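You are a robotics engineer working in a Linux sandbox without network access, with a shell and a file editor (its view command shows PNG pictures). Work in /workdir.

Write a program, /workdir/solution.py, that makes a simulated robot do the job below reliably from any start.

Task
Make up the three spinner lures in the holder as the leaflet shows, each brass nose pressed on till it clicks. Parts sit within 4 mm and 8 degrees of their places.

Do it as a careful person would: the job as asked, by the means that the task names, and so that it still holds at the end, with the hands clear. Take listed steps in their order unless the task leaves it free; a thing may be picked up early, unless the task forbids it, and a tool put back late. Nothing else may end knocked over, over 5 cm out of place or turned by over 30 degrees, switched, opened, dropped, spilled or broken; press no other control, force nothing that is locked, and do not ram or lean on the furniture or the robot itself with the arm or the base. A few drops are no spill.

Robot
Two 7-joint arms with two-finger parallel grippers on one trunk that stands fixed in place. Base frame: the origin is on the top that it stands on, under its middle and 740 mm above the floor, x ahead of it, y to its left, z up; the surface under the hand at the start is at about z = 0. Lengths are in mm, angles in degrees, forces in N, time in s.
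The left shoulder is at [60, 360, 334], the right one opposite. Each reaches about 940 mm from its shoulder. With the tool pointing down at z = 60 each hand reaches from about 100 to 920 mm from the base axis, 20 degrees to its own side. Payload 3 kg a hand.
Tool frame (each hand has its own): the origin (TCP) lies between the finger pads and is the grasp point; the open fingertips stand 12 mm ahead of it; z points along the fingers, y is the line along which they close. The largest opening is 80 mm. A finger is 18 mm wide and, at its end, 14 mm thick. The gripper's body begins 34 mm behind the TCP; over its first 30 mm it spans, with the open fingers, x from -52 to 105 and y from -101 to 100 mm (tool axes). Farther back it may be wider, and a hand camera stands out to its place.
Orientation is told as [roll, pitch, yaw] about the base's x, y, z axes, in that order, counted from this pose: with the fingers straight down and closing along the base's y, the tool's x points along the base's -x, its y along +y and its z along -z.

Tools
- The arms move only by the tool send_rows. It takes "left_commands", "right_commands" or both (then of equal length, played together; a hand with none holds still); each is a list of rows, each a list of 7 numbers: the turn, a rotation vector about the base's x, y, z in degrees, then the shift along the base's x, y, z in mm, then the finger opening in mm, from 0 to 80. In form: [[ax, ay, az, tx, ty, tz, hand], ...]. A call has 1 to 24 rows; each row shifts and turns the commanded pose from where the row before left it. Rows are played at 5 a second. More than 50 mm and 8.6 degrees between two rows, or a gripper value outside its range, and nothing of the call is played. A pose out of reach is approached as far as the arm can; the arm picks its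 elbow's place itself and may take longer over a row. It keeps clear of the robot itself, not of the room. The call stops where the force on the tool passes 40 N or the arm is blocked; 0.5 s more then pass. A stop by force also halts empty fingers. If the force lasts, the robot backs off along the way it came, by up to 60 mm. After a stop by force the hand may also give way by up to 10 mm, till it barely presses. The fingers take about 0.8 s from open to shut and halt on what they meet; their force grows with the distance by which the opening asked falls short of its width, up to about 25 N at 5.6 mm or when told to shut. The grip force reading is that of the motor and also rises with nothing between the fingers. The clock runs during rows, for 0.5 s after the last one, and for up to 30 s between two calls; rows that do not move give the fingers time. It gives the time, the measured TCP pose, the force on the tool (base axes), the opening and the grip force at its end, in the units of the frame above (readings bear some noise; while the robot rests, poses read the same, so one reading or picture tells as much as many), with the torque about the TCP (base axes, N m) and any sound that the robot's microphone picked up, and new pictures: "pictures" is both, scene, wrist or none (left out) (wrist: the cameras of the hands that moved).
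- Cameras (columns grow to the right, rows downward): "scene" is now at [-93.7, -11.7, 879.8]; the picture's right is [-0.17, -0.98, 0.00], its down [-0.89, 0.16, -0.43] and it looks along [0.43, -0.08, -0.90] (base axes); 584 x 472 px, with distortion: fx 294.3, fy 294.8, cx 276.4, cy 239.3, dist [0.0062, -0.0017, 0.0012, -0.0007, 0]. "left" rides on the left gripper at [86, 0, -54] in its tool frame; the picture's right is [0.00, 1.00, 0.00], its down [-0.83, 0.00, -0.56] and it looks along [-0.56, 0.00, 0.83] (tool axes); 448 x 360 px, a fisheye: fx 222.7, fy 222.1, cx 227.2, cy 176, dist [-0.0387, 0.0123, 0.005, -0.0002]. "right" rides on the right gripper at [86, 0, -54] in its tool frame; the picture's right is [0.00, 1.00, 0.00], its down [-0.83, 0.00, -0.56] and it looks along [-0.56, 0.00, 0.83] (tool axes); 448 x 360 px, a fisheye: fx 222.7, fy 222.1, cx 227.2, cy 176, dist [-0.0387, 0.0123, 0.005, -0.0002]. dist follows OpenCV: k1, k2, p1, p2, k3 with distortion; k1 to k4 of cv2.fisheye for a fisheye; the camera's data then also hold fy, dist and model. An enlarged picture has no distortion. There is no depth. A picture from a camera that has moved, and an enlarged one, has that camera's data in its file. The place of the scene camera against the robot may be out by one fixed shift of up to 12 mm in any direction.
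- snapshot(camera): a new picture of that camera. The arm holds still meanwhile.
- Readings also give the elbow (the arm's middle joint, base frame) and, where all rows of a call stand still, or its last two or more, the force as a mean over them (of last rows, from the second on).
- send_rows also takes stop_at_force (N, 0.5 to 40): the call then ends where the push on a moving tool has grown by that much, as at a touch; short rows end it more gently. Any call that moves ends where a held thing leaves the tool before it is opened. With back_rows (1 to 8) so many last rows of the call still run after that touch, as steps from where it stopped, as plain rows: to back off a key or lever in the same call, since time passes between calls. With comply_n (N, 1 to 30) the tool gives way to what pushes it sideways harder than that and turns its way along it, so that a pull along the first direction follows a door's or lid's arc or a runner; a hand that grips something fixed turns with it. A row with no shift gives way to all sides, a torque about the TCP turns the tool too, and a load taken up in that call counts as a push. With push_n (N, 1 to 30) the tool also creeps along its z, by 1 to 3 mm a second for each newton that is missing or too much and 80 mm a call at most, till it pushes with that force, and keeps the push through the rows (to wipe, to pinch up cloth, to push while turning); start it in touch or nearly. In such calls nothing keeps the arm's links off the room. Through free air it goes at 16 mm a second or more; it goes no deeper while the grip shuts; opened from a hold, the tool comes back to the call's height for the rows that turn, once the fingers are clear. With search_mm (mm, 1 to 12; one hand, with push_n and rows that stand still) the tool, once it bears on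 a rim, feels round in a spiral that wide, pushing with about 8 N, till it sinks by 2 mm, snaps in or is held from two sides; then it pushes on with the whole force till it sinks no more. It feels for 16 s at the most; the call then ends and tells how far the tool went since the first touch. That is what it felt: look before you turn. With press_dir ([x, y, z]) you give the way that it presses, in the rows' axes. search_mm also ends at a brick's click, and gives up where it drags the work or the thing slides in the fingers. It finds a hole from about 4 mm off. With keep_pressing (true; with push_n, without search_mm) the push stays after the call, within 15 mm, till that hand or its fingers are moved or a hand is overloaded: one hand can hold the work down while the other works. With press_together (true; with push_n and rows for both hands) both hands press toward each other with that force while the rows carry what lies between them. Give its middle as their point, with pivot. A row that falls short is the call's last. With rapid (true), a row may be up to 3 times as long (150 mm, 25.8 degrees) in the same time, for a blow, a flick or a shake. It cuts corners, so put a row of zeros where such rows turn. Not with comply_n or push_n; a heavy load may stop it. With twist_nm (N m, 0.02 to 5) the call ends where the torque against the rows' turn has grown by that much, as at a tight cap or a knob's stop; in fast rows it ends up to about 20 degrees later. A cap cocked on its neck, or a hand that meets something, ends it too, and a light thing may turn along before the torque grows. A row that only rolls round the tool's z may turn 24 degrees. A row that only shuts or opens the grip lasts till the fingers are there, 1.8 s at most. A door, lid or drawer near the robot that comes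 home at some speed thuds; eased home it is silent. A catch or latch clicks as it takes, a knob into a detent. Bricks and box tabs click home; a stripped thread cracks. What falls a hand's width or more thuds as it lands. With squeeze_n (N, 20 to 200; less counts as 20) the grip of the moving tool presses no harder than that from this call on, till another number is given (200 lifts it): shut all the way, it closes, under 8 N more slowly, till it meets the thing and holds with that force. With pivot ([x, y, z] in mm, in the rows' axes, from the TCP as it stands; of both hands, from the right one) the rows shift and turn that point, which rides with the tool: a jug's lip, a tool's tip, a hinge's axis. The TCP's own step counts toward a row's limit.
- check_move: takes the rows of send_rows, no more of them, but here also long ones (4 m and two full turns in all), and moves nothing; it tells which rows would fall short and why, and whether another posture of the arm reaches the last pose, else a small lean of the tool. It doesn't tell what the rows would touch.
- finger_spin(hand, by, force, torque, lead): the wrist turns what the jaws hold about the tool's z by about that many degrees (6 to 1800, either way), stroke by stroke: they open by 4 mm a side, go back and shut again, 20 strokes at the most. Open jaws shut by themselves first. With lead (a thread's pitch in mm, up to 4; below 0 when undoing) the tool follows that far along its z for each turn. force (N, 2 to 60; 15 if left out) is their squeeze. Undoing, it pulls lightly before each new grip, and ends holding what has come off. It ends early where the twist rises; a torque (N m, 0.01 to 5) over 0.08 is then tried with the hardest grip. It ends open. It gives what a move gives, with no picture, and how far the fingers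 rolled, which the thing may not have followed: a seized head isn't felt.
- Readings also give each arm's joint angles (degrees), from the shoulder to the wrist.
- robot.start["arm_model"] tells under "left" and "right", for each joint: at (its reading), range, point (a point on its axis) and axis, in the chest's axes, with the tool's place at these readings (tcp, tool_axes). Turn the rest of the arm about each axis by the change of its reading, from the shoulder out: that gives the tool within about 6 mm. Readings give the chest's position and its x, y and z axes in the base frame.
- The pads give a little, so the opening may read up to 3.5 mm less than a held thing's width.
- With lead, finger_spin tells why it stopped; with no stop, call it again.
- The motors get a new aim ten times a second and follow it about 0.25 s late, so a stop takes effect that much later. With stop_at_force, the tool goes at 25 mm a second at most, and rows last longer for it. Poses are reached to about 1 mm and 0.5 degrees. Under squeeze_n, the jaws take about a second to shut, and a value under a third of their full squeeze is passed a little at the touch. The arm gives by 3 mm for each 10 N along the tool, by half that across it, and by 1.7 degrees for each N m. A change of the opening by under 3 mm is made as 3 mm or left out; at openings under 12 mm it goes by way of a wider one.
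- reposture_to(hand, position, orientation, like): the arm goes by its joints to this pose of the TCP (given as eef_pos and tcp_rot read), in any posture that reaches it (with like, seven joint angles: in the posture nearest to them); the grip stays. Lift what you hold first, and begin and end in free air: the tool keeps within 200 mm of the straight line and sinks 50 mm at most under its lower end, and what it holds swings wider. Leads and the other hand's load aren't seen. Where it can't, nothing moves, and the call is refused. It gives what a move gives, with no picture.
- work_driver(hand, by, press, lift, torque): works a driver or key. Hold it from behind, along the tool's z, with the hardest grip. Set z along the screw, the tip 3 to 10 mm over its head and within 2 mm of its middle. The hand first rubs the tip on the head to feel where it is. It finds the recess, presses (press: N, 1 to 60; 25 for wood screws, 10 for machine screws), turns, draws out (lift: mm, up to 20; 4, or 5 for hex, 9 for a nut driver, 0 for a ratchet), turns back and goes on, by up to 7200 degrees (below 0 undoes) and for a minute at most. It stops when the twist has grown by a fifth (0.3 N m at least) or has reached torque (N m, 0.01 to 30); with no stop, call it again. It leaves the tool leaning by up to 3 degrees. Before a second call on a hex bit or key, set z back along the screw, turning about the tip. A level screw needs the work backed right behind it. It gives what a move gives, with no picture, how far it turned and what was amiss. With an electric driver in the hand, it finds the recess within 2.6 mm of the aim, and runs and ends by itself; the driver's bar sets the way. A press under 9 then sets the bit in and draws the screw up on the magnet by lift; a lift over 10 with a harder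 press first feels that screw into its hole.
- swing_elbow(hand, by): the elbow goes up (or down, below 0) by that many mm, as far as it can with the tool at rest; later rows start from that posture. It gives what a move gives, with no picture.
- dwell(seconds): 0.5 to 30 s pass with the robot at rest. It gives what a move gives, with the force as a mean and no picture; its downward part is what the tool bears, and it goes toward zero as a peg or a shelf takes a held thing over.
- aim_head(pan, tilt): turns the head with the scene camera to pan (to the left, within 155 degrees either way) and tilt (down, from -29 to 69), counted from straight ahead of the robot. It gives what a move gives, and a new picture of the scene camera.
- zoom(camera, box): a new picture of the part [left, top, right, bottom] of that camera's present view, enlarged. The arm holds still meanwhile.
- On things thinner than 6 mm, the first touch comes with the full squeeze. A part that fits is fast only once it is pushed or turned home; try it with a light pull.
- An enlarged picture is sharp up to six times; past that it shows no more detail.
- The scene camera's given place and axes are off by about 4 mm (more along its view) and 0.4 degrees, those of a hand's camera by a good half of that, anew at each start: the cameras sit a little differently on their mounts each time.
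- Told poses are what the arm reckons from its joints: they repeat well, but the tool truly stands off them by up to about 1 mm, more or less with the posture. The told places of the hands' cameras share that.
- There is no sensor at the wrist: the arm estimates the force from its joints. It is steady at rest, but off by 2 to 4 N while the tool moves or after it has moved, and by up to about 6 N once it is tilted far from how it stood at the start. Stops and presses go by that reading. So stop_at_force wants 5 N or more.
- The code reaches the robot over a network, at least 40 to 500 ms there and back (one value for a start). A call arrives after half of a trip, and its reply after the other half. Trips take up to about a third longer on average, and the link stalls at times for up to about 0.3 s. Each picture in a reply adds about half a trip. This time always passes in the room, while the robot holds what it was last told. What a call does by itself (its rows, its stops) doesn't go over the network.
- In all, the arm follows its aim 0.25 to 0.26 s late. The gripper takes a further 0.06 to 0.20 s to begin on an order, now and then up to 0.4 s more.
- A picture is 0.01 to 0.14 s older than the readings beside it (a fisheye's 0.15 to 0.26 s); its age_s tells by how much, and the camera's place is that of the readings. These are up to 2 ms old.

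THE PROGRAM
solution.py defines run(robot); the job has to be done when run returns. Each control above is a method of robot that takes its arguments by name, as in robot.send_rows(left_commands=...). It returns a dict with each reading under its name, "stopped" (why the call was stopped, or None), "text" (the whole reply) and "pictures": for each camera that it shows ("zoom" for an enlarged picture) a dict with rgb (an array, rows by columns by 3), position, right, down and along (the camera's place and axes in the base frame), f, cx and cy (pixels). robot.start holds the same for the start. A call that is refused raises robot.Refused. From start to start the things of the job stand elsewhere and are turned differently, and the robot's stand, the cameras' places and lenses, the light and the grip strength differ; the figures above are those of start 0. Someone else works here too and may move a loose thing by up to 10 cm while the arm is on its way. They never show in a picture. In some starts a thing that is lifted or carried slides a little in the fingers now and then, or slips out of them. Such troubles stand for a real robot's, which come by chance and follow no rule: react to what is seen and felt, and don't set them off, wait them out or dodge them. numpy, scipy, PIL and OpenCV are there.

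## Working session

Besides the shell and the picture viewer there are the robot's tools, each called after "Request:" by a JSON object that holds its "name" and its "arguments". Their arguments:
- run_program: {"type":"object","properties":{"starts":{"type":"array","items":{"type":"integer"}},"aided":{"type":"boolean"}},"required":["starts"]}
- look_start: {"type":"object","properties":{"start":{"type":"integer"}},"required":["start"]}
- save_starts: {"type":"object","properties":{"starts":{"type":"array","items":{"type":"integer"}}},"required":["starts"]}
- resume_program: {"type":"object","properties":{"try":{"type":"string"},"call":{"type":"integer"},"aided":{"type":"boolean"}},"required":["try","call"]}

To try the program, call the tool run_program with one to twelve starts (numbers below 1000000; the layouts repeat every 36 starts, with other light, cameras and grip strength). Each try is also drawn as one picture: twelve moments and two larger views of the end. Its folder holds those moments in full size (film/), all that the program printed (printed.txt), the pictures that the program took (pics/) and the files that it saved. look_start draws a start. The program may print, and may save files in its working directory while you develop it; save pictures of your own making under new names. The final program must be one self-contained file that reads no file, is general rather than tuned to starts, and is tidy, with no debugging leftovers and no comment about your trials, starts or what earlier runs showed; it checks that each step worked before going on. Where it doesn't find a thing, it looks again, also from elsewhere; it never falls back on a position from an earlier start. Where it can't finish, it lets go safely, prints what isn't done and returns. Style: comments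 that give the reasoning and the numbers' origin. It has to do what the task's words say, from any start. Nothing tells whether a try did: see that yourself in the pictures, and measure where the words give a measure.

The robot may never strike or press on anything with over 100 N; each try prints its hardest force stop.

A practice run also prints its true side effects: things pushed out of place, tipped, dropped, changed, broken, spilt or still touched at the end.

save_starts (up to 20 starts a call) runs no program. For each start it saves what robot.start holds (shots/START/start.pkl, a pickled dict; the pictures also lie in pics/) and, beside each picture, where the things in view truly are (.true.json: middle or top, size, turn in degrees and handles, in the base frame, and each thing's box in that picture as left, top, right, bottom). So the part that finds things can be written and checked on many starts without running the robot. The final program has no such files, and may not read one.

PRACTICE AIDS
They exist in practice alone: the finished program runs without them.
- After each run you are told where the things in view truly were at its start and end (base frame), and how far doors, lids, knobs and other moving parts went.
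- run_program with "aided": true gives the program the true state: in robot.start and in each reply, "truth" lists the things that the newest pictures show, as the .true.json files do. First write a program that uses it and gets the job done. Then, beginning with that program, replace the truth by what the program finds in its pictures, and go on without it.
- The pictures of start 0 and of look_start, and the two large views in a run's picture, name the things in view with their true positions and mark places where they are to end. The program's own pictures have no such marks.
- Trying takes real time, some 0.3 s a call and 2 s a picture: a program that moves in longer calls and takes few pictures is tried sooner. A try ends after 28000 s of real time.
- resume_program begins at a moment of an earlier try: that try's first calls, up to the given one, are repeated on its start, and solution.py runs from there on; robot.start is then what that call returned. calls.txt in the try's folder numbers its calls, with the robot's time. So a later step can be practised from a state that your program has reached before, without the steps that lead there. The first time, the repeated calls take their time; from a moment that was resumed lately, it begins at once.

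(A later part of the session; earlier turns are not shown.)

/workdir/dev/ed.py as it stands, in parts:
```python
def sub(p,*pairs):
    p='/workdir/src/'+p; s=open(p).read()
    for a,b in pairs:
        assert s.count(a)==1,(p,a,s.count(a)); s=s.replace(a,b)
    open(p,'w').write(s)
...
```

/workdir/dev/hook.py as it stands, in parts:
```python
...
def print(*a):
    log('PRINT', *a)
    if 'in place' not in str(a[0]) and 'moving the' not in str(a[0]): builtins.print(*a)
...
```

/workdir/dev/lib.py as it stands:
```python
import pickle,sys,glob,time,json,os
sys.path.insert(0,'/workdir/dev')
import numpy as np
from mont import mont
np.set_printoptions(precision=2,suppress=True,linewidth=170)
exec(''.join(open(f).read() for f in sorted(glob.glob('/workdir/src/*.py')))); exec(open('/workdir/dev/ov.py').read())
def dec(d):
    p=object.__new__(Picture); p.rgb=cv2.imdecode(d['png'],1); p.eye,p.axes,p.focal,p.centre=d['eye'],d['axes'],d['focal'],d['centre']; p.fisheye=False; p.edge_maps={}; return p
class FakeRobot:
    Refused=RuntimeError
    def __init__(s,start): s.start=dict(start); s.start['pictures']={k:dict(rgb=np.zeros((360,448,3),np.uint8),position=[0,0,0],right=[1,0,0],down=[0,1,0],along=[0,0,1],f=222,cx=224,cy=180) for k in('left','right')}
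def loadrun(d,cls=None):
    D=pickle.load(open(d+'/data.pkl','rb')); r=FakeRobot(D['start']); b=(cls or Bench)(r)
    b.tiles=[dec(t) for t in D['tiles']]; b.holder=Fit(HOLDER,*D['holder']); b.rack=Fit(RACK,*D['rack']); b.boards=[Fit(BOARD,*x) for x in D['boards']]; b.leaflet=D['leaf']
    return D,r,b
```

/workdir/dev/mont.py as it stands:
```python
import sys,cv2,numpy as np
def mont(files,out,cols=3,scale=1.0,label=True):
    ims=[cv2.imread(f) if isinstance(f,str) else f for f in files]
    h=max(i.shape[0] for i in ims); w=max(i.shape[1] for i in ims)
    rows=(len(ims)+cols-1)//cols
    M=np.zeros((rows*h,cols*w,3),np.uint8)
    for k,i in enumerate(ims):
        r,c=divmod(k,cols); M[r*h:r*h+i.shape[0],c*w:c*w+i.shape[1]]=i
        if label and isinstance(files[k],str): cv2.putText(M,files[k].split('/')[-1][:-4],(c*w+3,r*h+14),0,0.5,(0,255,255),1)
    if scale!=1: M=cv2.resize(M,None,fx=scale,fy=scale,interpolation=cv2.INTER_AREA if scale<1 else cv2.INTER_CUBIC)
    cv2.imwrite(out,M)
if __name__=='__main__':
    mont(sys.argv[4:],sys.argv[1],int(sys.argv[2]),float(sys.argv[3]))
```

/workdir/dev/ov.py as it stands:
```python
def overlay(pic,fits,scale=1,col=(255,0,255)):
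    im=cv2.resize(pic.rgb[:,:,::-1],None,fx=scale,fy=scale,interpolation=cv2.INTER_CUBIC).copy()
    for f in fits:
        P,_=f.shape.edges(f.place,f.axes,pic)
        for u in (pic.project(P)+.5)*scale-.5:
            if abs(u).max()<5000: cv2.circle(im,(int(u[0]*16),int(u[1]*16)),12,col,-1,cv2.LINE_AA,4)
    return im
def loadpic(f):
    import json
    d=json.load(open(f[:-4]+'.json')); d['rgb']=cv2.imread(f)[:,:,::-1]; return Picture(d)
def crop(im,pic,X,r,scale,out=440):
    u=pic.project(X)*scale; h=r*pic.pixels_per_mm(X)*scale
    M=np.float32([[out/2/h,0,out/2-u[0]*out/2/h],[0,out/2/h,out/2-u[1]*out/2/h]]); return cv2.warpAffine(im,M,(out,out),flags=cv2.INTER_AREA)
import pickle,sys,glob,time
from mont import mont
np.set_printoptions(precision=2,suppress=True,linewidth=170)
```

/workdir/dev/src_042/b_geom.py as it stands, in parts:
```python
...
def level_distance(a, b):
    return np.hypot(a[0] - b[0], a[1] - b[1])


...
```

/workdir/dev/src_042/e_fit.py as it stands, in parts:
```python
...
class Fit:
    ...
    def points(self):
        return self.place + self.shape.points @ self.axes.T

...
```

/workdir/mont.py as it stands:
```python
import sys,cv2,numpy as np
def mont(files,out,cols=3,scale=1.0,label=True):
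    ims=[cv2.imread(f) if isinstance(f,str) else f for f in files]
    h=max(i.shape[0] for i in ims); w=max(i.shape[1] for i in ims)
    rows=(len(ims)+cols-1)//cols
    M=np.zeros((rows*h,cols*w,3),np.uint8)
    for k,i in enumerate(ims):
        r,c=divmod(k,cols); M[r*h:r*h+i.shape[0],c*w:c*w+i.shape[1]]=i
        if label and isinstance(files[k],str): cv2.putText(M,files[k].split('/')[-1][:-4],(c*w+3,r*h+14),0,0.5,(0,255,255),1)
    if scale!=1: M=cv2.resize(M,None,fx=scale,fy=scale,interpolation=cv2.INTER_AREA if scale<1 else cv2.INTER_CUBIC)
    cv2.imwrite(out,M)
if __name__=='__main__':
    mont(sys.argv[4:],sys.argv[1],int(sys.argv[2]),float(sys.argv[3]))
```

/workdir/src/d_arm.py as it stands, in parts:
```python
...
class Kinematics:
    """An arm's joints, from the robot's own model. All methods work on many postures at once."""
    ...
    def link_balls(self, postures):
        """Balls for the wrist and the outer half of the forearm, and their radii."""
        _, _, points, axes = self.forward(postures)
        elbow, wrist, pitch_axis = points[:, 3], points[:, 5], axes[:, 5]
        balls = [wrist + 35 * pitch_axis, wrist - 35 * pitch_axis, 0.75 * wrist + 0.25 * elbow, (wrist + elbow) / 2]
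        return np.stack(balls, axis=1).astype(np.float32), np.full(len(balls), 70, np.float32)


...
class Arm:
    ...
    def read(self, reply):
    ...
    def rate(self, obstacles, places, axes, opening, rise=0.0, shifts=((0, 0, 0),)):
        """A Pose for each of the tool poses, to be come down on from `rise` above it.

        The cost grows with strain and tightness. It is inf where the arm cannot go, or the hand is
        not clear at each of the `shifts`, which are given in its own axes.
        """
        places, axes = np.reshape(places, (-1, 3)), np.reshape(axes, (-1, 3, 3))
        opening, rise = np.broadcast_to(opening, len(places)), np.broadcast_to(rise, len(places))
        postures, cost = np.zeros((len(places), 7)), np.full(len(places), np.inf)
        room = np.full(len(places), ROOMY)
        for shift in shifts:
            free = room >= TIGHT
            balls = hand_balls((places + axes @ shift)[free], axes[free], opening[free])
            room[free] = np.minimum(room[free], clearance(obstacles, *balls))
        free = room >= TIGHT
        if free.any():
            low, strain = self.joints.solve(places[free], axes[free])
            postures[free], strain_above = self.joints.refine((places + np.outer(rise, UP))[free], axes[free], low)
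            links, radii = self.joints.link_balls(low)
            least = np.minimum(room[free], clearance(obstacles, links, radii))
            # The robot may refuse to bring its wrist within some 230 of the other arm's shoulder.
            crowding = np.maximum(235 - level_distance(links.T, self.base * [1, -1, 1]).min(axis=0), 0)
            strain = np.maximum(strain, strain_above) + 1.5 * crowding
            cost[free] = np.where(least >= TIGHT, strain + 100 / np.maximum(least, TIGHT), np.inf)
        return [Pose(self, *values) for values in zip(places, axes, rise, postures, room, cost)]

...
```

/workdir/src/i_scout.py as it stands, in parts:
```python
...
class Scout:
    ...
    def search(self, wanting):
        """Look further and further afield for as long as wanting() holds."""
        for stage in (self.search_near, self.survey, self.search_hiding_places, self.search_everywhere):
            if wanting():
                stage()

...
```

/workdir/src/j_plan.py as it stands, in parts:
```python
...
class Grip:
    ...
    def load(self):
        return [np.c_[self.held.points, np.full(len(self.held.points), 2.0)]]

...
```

```bash
cd /workdir; cat > dev/t_crowd.py <<'E'
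exec(open('/workdir/dev/lib.py').read())
import re
LITE=pickle.load(open('/workdir/dev/lite.pkl','rb')); st=LITE[list(LITE)[0]]['start']; K={a:Kinematics(st,a) for a in('left','right')}
rows=[]
for f in sorted(glob.glob('runs/0[3-4]*/log.txt')):
    L=open(f).read().split('\n')
    for i,l in enumerate(L):
        m=re.search(r' pick (.+?) ([\d.]+) (left|right) cost (\d+).* q \[(.*?)\]',l); ref=False
        m2=re.search(r'travel: the (left|right) arm (refuses|stopped.*blocked).*\] \[(.*?)\]',l)
        if m and 'travel' not in L[i+1]+L[i+2]: a,q=m[3],m[5]
        elif m2: a,q,ref=m2[1],m2[3],True
        else: continue
        q=np.array([q.split()],float); links,_=K[a].link_balls(q); base=K[a].points[0]*[1,-1,1]
        d=level_distance(links[0].T,base); rows.append((d.min(),ref,f[5:18],a,links[0,d.argmin()],q[0]))
for r in sorted(rows,key=lambda r:r[0]):
    if r[0]<250 or r[1]: print('%.0f'%r[0],*r[1:])
E
python dev/t_crowd.py
```

```text
188 True 044_start362/ right [155.43 198.24 272.7 ] [  77.   39.   -0.  105.   21.   37. -105.]
188 True 044_start362/ right [155.43 198.24 272.7 ] [  77.   39.   -0.  105.   21.   37. -105.]
192 True 039_start326/ right [140.33 185.86 260.26] [ 78.  39.   0. 106.  -0.  35. -72.]
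192 True 039_start326/ right [140.33 185.86 260.26] [ 78.  39.   0. 106.  -0.  35. -57.]
192 True 044_start362/ right [140.33 185.86 260.26] [ 78.  39.   0. 106.  -0.  35. -57.]
192 True 044_start362/ right [140.33 185.86 260.26] [ 78.  39.   0. 106.  -0.  35. -57.]
193 True 044_start362/ right [141.56 185.23 260.34] [ 77.  39.   1. 106.  -1.  35. -87.]
197 True 044_start362/ right [149.84 184.37 260.26] [ 77.  39.   0. 106.  -0.  35. -72.]
200 True 044_start362/ right [150.97 182.5  262.08] [ 78.  38.  -1. 109.  23.  28. -77.]
202 True 040_start340/ right [137.64 173.22 254.94] [ 78.  38.  -0. 109.   0.  34. -42.]
203 False 036_start258/ left [ 184.38 -199.03  264.95] [ 74.  41.  -0. 102.  10.  81.   8.]
204 True 040_start340/ right [148.01 176.45 259.84] [ 77.  38.   0. 108.  -0.  34. -72.]
204 True 040_start340/ right [148.01 176.45 259.84] [ 77.  38.   0. 108.  -0.  34. -72.]
204 True 044_start409/ left [ 256.24 -304.31  259.54] [71. 64.  0. 61. 29. 54. 84.]
204 True 042_start373/ left [ 257.01 -306.55  266.04] [71. 64.  0. 60. 29. 55. 84.]
204 True 042_start373/ left [ 257.01 -306.55  266.04] [ 71.  64.  -0.  60.  29.  55. -96.]
204 True 044_start409/ left [ 256.63 -304.5   259.97] [ 71.  64.  -0.  61.  30.  54. -96.]
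217 False 040_start340/ right [207.78 200.91 263.64] [ 72.  42.   0. 101.  20.  37.  82.]
219 False 032_start260/ right [ 88.72 142.71 255.76] [ 85.  33.  -2. 120.  26.  19. -61.]
222 False 035_start254/ right [218.57 204.48 247.01] [ 71.  45.   0.  98.  14.  28. -49.]
224 True 037_start296/ right [201.77 187.17 347.94] [  72.   31.   -0.  105.   11.   47. -123.]
226 False 044_start342/ right [228.71 209.76 258.56] [ 79.  45. -11.  96.  12.  41. 107.]
226 False 032_start307/ left [ 208.58 -189.04  261.42] [ 73.  41.  -2. 102.   2.  37. 100.]
226 False 044_start343/ left [ 208.58 -189.04  261.42] [ 73.  41.  -2. 102.   2.  37. 100.]
229 False 044_start363/ left [ 179.63 -164.93  261.95] [ 85.  37. -13. 111.  14.  34. 108.]
229 False 032_start219/ left [ 141.2  -146.    282.99] [  77.   31.    0.  117.    8.   56. -169.]
231 False 039_start330/ left [ 213.93 -187.65  258.28] [ 71.  41.  -0. 104.  21.  32.  99.]
231 False 039_start328/ right [206.35 181.15 260.82] [ 73.  40.  -2. 104.   2.  36. 100.]
231 True 040_start341/ left [ 250.66 -228.71  310.  ] [69. 43.  0. 91. 20. 49. 70.]
232 False 044_start362/ right [220.13 192.5  277.28] [ 72.  39.  -0. 106.  58.  43.  55.]
232 False 039_start331/ left [ 238.85 -211.16  265.71] [70. 44.  0. 98. 39. 39. 73.]
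235 False 040_start340/ right [100.29 128.3  277.87] [  83.   28.   -0.  126.   56.   27. -118.]
236 False 040_start335/ left [ 221.98 -187.61  256.56] [ 70.  42.   0. 101.  -0.  37. -50.]
237 False 039_start327/ left [ 139.99 -136.23  279.9 ] [  77.   30.    0.  120.   16.   52. -160.]
239 False 044_start360/ left [  84.05 -122.08  271.46] [ 83.  29.  -0. 123.   5.  65.   4.]
239 False 037_start298/ left [ 254.75 -221.3   267.75] [69. 46. -0. 94. 41. 71. 37.]
240 False 040_start339/ right [280.94 266.57 266.08] [68. 56.  0. 75. 31. 50. 77.]
240 False 032_start219/ left [ 189.01 -157.33  264.12] [ 74.  36.  -2. 111.   2.  33. 100.]
241 False 039_start327/ left [ 188.66 -156.08  254.83] [ 74.  37.  -2. 111.   2.  33. 100.]
242 False 039_start324/ left [ 138.53 -131.32  283.28] [  77.   29.    0.  121.   14.   52. -162.]
242 False 037_start298/ left [ 167.94 -143.6   263.14] [ 74.  34.  -0. 115.   0.  31.  73.]
242 False 040_start340/ right [237.46 195.71 271.31] [ 70.  41.  -0. 103.  48.  52.  49.]
243 False 040_start341/ left [ 222.97 -180.06  244.79] [  50.   47.   24.  100.  -21.   27. -201.]
243 False 040_start339/ right [203.63 164.31 259.84] [ 71.  38.   0. 108.  -0.  34. -71.]
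244 False 032_start219/ left [  78.95 -116.04  284.59] [  84.   26.   -0.  127.   28.   45. -149.]
244 False 039_start327/ left [  78.95 -116.04  284.59] [  84.   26.   -0.  127.   28.   45. -149.]
244 False 044_start363/ left [  78.95 -116.04  284.59] [  84.   26.   -0.  127.   28.   45. -149.]
244 False 037_start299/ left [ 108.14 -120.08  263.93] [ 85.  29.   2. 127. 129.  31.  23.]
244 False 040_start335/ left [ 108.14 -120.08  263.93] [ 85.  29.   2. 127. 129.  31.  23.]
245 False 037_start297/ left [ 231.96 -185.88  266.52] [ 69.  41.  -0. 101.   0.  37. -36.]
245 False 044_start343/ left [ 214.55 -170.22  242.74] [ 71.  42.  -0. 101. -41.  35. -76.]
245 False 039_start331/ left [ 235.91 -189.33  271.14] [ 70.  40.  -0. 105.  50.  51.  48.]
245 False 040_start333/ left [ 231.51 -184.7   256.56] [ 69.  42.  -0. 101.   0.  37. -36.]
245 False 044_start369/ left [ 231.51 -184.7   256.56] [ 69.  42.  -0. 101.   0.  37. -36.]
245 False 040_start341/ left [ 254.02 -209.82  274.99] [68. 44.  0. 95. 17. 43. 70.]
246 False 042_start373/ left [ 170.45 -140.48  256.43] [ 74.  34.  -0. 118.  25.  25.  97.]
247 False 032_start307/ left [  77.38 -113.73  283.34] [  84.   26.   -0.  127.   23.   53. -159.]
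247 False 044_start343/ left [  77.38 -113.73  283.34] [  84.   26.   -0.  127.   23.   53. -159.]
247 False 040_start338/ left [ 272.3  -233.2   262.08] [ 68.  50.  -1.  86.  18.  41. 100.]
247 False 033_start252/ left [ 123.87 -120.82  257.14] [ 79.  32.  -0. 118. -34.  69. -24.]
247 False 040_start334/ left [ 176.71 -141.64  263.14] [ 73.  34.  -0. 115.   0.  31.  73.]
248 False 037_start299/ left [ 233.39 -183.1   268.2 ] [ 69.  40.  -0. 104.  21.  32.  97.]
248 False 032_start230/ left [  82.79 -112.93  257.41] [ 83.  30.   0. 124.  -0.  27. -45.]
248 False 040_start338/ left [  82.79 -112.93  257.41] [ 83.  30.   0. 124.  -0.  27. -45.]
248 False 040_start341/ left [ 151.98 -129.41  276.51] [  64.   32.   13.  116.  -31.   53. -205.]
248 False 044_start409/ left [ 235.79 -184.28  264.72] [  62.   42.    8.  100.   -9.   38. -195.]
249 False 042_start373/ left [  83.83 -111.71  278.75] [ 84.  26.  -0. 129.  43.  36.  45.]
250 False 032_start260/ right [281.29 244.6  276.2 ] [67. 51.  0. 82. 21. 64. 40.]
250 False 040_start332/ right [281.29 244.6  276.2 ] [67. 51.  0. 82. 21. 64. 40.]
294 True 040_start332/ right [304.59 196.8  338.29] [  63.   39.    0.   92.    1.   62. -177.]
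295 True 039_start326/ right [301.45 190.63 347.36] [  63.   37.    0.   94.    1.   61. -178.]
310 True 039_start326/ right [257.25 121.25 303.78] [ 64.  30.   0. 113. -15.  28.  46.]
575 True 042_start373/ right [-120.9  -185.67  277.45] [144.   4.   0. 167.  -5.  54.  -1.]
575 True 042_start373/ right [-120.9  -185.67  277.45] [144.   4.   0. 167.  -5.  54.  -1.]
```

```bash
cd /workdir; python - <<'E'
exec(open('/workdir/dev/ed.py').read())
sub('d_arm.py',
('''            # The robot may refuse to bring its wrist within some 230 of the other arm's shoulder.
            crowding = np.maximum(235 - level_distance(links.T, self.base * [1, -1, 1]).min(axis=0), 0)
            strain = np.maximum(strain, strain_above) + 1.5 * crowding
''','''            # The robot keeps its wrist 210 to 230 from the other arm's shoulder.
            apart = level_distance(links.T, self.base * [1, -1, 1]).min(axis=0)
            strain = np.maximum(strain, strain_above) + np.interp(apart, (200, 215, 235), (250, 30, 0))
'''))
E
./mk.sh dev/hook.py; (timeout 280 python dev/sim.py 2:0 | cut -c1-400) & (timeout 280 python dev/sim.py 0:0 | cut -c1-400); wait
```

```text
2 0 OK  calls 820 pics 158 picks 24 cpu 92 MB 228 | moving the silver propeller to where there is more room; dear small bead [-51 324] 85 r5.9; dear nose [306 371] 82 r15.0
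0 0 OK  calls 833 pics 162 picks 23 cpu 95 MB 206 | moving the gold propeller to where there is more room; moving the silver propeller to where there is more room; moving the pink big bead to where there is more room; moving the white small bead to where there is more room; dear small bead [-15  83] 86 r2.9; dear nose [ 12 193] 76 r14.0
```

Request:
{"name": "run_program", "arguments": {"starts": [360,409,364,365,366], "aided": true}}

```text
start 360: the program ran to its end; ended at 1540 s after 955 calls; force stops 0; side effects: none; picture: runs/046_start360/film.png
truly, at the start (base frame, mm): yellow lure body middle [454.0, -154.0, 49.0], turned -44.0 degrees; big red bead middle [602.0, -190.0, 7.0], turned 43.0 degrees; gold propeller middle [315.0, 41.0, 5.0], turned 32.0 degrees; small black bead middle [359.0, -1.0, 6.0], turned 41.0 degrees; green lure body middle [380.0, -81.0, 49.0], turned -44.0 degrees; big orange bead middle [103.0, -70.0, 7.0], turned 78.0 degrees; silver propeller middle [441.0, -252.0, 5.0], turned -116.0 degrees; small white bead middle [477.0, -222.0, 6.0], turned 151.0 degrees; blue lure body middle [417.0, -117.0, 49.0], turned -44.0 degrees; big pink bead middle [202.0, -143.0, 7.0], turned -101.0 degrees; gold propeller middle [361.0, -307.0, 5.0], turned 105.0 degrees; brass nose middle [569.0, -155.0, 7.0], turned 32.0 degrees; brass nose middle [147.0, -130.0, 7.0], turned -33.0 degrees; brass nose middle [695.0, -426.0, 7.0], turned 179.0 degrees; leaflet middle [640.0, -13.0, 133.0], turned -45.0 degrees; bead board middle [548.0, -350.0, 9.0], turned -45.0 degrees
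truly, at the end (base frame, mm): yellow lure body middle [304.0, -176.0, 51.0], turned -59.0 degrees; big red bead middle [304.0, -176.0, 53.0], turned -18.0 degrees; gold propeller middle [389.0, -261.0, 65.0], turned -44.0 degrees; small black bead middle [304.0, -175.0, 76.0], turned -50.0 degrees; green lure body middle [346.0, -219.0, 51.0], turned -60.0 degrees; silver propeller middle [346.0, -219.0, 65.0], turned -45.0 degrees; small white bead middle [346.0, -219.0, 76.0], turned -165.0 degrees; blue lure body middle [389.0, -261.0, 51.0], turned -163.0 degrees; big pink bead middle [389.0, -262.0, 53.0], turned 76.0 degrees; gold propeller middle [304.0, -176.0, 65.0], turned 136.0 degrees; small yellow bead middle [388.0, -262.0, 76.0], turned 138.0 degrees; brass nose middle [346.0, -219.0, 96.0], turned -42.0 degrees; brass nose middle [389.0, -261.0, 96.0], turned 137.0 degrees; brass nose middle [304.0, -176.0, 96.0], turned -40.0 degrees
the body has not come up with the hand
the nose is no longer where it was
The yellow lure is done.
The green lure is done.
The blue lure is done.

start 409: the program ran to its end; ended at 2543 s after 1250 calls; force stops 0; side effects: none; picture: runs/046_start409/film.png
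truly, at the start (base frame, mm): yellow lure body middle [380.0, -110.0, 49.0], turned -50.0 degrees; big red bead middle [289.0, -262.0, 7.0], turned -3.0 degrees; gold propeller middle [191.0, 41.0, 17.0], turned -122.0 degrees; small black bead middle [239.0, 137.0, 6.0], turned 98.0 degrees; green lure body middle [313.0, -31.0, 49.0], turned -50.0 degrees; silver propeller middle [385.0, -7.0, 5.0], turned -27.0 degrees; small white bead middle [262.0, -400.0, 6.0], turned 106.0 degrees; blue lure body middle [347.0, -70.0, 49.0], turned -50.0 degrees; big pink bead middle [279.0, 56.0, 7.0], turned -179.0 degrees; gold propeller middle [148.0, 108.0, 17.0], turned -171.0 degrees; brass nose middle [555.0, -388.0, 7.0], turned -129.0 degrees; brass nose middle [225.0, 17.0, 19.0], turned -9.0 degrees; brass nose middle [543.0, -209.0, 7.0], turned -94.0 degrees; leaflet middle [560.0, 9.0, 133.0], turned -44.0 degrees; bead board middle [477.0, -279.0, 9.0], turned -45.0 degrees; lure body rack middle [347.0, -70.0, 9.0], turned -50.0 degrees
truly, at the end (base frame, mm): yellow lure body middle [233.0, -107.0, 51.0], turned 40.0 degrees; big red bead middle [233.0, -107.0, 53.0], turned -94.0 degrees; small black bead middle [234.0, -107.0, 76.0], turned 51.0 degrees; green lure body middle [275.0, -149.0, 51.0], turned 40.0 degrees; silver propeller middle [276.0, -149.0, 65.0], turned 135.0 degrees; blue lure body middle [318.0, -191.0, 51.0], turned -67.0 degrees; big pink bead middle [318.0, -192.0, 53.0], turned -147.0 degrees; gold propeller middle [317.0, -192.0, 65.0], turned 136.0 degrees; small yellow bead middle [318.0, -192.0, 76.0], turned -143.0 degrees; brass nose middle [233.0, -107.0, 96.0], turned 131.0 degrees; brass nose middle [318.0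, -191.0, 96.0], turned 140.0 degrees; brass nose middle [275.0, -149.0, 96.0], turned 139.0 degrees
The yellow lure is done.
The green lure is done.
The blue lure is done.

start 364: the program ran to its end; ended at 1296 s after 822 calls; force stops 0; side effects: none; picture: runs/046_start364/film.png
truly, at the start (base frame, mm): yellow lure body middle [389.0, 100.0, 49.0], turned -118.0 degrees; big red bead middle [288.0, -80.0, 7.0], turned 177.0 degrees; gold propeller middle [504.0, 112.0, 5.0], turned 170.0 degrees; small black bead middle [357.0, 393.0, 6.0], turned 94.0 degrees; green lure body middle [438.0, 191.0, 49.0], turned -118.0 degrees; big orange bead middle [535.0, 325.0, 19.0], turned -72.0 degrees; silver propeller middle [285.0, 84.0, 11.0], turned 169.0 degrees; blue lure body middle [414.0, 146.0, 49.0], turned -118.0 degrees; big pink bead middle [264.0, 253.0, 7.0], turned -160.0 degrees; gold propeller middle [598.0, 274.0, 17.0], turned -1.0 degrees; small yellow bead middle [513.0, 471.0, 6.0], turned 106.0 degrees; brass nose middle [255.0, 139.0, 7.0], turned -14.0 degrees; brass nose middle [555.0, 182.0, 19.0], turned 65.0 degrees; brass nose middle [319.0, -7.0, 7.0], turned -104.0 degrees; leaflet middle [584.0, -35.0, 133.0], turned -127.0 degrees; bead board middle [573.0, 284.0, 9.0], turned -131.0 degrees
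truly, at the end (base frame, mm): yellow lure body middle [388.0, 262.0, 51.0], turned 135.0 degrees; gold propeller middle [303.0, 177.0, 65.0], turned 41.0 degrees; small black bead middle [388.0, 262.0, 76.0], turned 62.0 degrees; green lure body middle [346.0, 219.0, 51.0], turned 1.0 degrees; big orange bead middle [345.0, 219.0, 53.0], turned -67.0 degrees; silver propeller middle [346.0, 219.0, 65.0], turned -134.0 degrees; blue lure body middle [304.0, 177.0, 51.0], turned -103.0 degrees; big pink bead middle [303.0, 176.0, 53.0], turned 123.0 degrees; gold propeller middle [388.0, 262.0, 65.0], turned 43.0 degrees; small yellow bead middle [304.0, 176.0, 76.0], turned 44.0 degrees; brass nose middle [388.0, 262.0, 96.0], turned -137.0 degrees; brass nose middle [346.0, 219.0, 96.0], turned -139.0 degrees; brass nose middle [304.0, 177.0, 96.0], turned -144.0 degrees
The yellow lure is done.
The green lure is done.
The blue lure is done.

start 365: the program ran to its end; ended at 2449 s after 1288 calls; force stops 0; side effects: none; picture: runs/046_start365/film.png
truly, at the start (base frame, mm): yellow lure body middle [391.0, 101.0, 49.0], turned -135.0 degrees; big red bead middle [351.0, 146.0, 7.0], turned -94.0 degrees; gold propeller middle [565.0, 514.0, 5.0], turned 88.0 degrees; small black bead middle [479.0, 387.0, 6.0], turned -44.0 degrees; green lure body middle [464.0, 175.0, 49.0], turned -135.0 degrees; big orange bead middle [408.0, 190.0, 7.0], turned 172.0 degrees; silver propeller middle [233.0, 146.0, 5.0], turned -56.0 degrees; small white bead middle [255.0, 15.0, 18.0], turned 147.0 degrees; blue lure body middle [428.0, 138.0, 49.0], turned -135.0 degrees; big pink bead middle [501.0, 125.0, 7.0], turned 104.0 degrees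; gold propeller middle [460.0, 278.0, 5.0], turned -79.0 degrees; small yellow bead middle [343.0, 429.0, 6.0], turned 5.0 degrees; brass nose middle [294.0, -66.0, 7.0], turned 153.0 degrees; brass nose middle [575.0, 225.0, 19.0], turned 33.0 degrees; brass nose middle [135.0, 92.0, 7.0], turned -168.0 degrees; leaflet middle [618.0, 18.0, 133.0], turned -132.0 degrees
truly, at the end (base frame, mm): yellow lure body middle [389.0, 262.0, 51.0], turned -120.0 degrees; big red bead middle [389.0, 263.0, 53.0], turned -35.0 degrees; gold propeller middle [388.0, 263.0, 65.0], turned 45.0 degrees; small black bead middle [389.0, 262.0, 76.0], turned -35.0 degrees; green lure body middle [346.0, 219.0, 51.0], turned -73.0 degrees; big orange bead middle [326.0, 153.0, 7.0], turned 54.0 degrees; silver propeller middle [201.0, -11.0, 17.0], turned -75.0 degrees; small white bead middle [255.0, 15.0, 18.0], turned 147.0 degrees; blue lure body middle [303.0, 177.0, 51.0], turned -149.0 degrees; big pink bead middle [303.0, 176.0, 53.0], turned 122.0 degrees; gold propeller middle [303.0, 176.0, 65.0], turned -134.0 degrees; small yellow bead middle [303.0, 177.0, 76.0], turned -34.0 degrees; brass nose middle [294.0, -66.0, 7.0], turned 153.0 degrees; brass nose middle [389.0, 262.0, 96.0], turned 42.0 degrees; brass nose middle [303.0, 177.0, 96.0], turned 49.0 degrees
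the body has turned in the fingers
the body is no longer where it was
the part has slipped from the fingers
the body is no longer where it was
the body has not come up with the hand
the body has not come up with the hand
the big bead is no longer where it was
the big bead is no longer where it was
the left hand met something on its way down
the big bead is no longer where it was
no room to take the orange big bead
no room to take the orange big bead
the part has slipped from the fingers
the part has slipped from the fingers
no room to take the orange big bead
no room to take the orange big bead
The yellow lure is done.
The green lure is not done: no room to take the orange big bead.
The blue lure is done.

start 366: the program ran to its end; ended at 1252 s after 810 calls; force stops 0; side effects: none; picture: runs/046_start366/film.png
truly, at the start (base frame, mm): yellow lure body middle [444.0, -135.0, 49.0], turned -40.0 degrees; big red bead middle [410.0, -282.0, 7.0], turned 155.0 degrees; gold propeller middle [532.0, -185.0, 5.0], turned -171.0 degrees; small black bead middle [213.0, 150.0, 6.0], turned -18.0 degrees; green lure body middle [364.0, -68.0, 49.0], turned -40.0 degrees; big orange bead middle [233.0, -50.0, 19.0], turned -2.0 degrees; silver propeller middle [334.0, -116.0, 5.0], turned 163.0 degrees; small white bead middle [265.0, -270.0, 6.0], turned -101.0 degrees; blue lure body middle [404.0, -101.0, 49.0], turned -40.0 degrees; big pink bead middle [690.0, -342.0, 7.0], turned 109.0 degrees; gold propeller middle [119.0, -154.0, 5.0], turned -159.0 degrees; small yellow bead middle [279.0, 89.0, 6.0], turned 41.0 degrees; brass nose middle [508.0, -450.0, 7.0], turned -61.0 degrees; brass nose middle [108.0, 80.0, 7.0], turned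 64.0 degrees; brass nose middle [401.0, -339.0, 7.0], turned 63.0 degrees; leaflet middle [565.0, 52.0, 133.0], turned -49.0 degrees
truly, at the end (base frame, mm): yellow lure body middle [303.0, -177.0, 51.0], turned -56.0 degrees; big red bead middle [304.0, -176.0, 53.0], turned 80.0 degrees; gold propeller middle [303.0, -177.0, 65.0], turned -44.0 degrees; small black bead middle [303.0, -177.0, 76.0], turned -32.0 degrees; green lure body middle [347.0, -219.0, 51.0], turned -57.0 degrees; big orange bead middle [346.0, -219.0, 53.0], turned 13.0 degrees; silver propeller middle [347.0, -219.0, 65.0], turned 135.0 degrees; small white bead middle [346.0, -219.0, 76.0], turned -27.0 degrees; blue lure body middle [389.0, -261.0, 51.0], turned -157.0 degrees; big pink bead middle [388.0, -262.0, 53.0], turned 126.0 degrees; gold propeller middle [388.0, -262.0, 65.0], turned -45.0 degrees; small yellow bead middle [389.0, -262.0, 76.0], turned -4.0 degrees; brass nose middle [389.0, -261.0, 96.0], turned -51.0 degrees; brass nose middle [347.0, -219.0, 96.0], turned -44.0 degrees
The yellow lure is done.
The green lure is done.
The blue lure is done.
```

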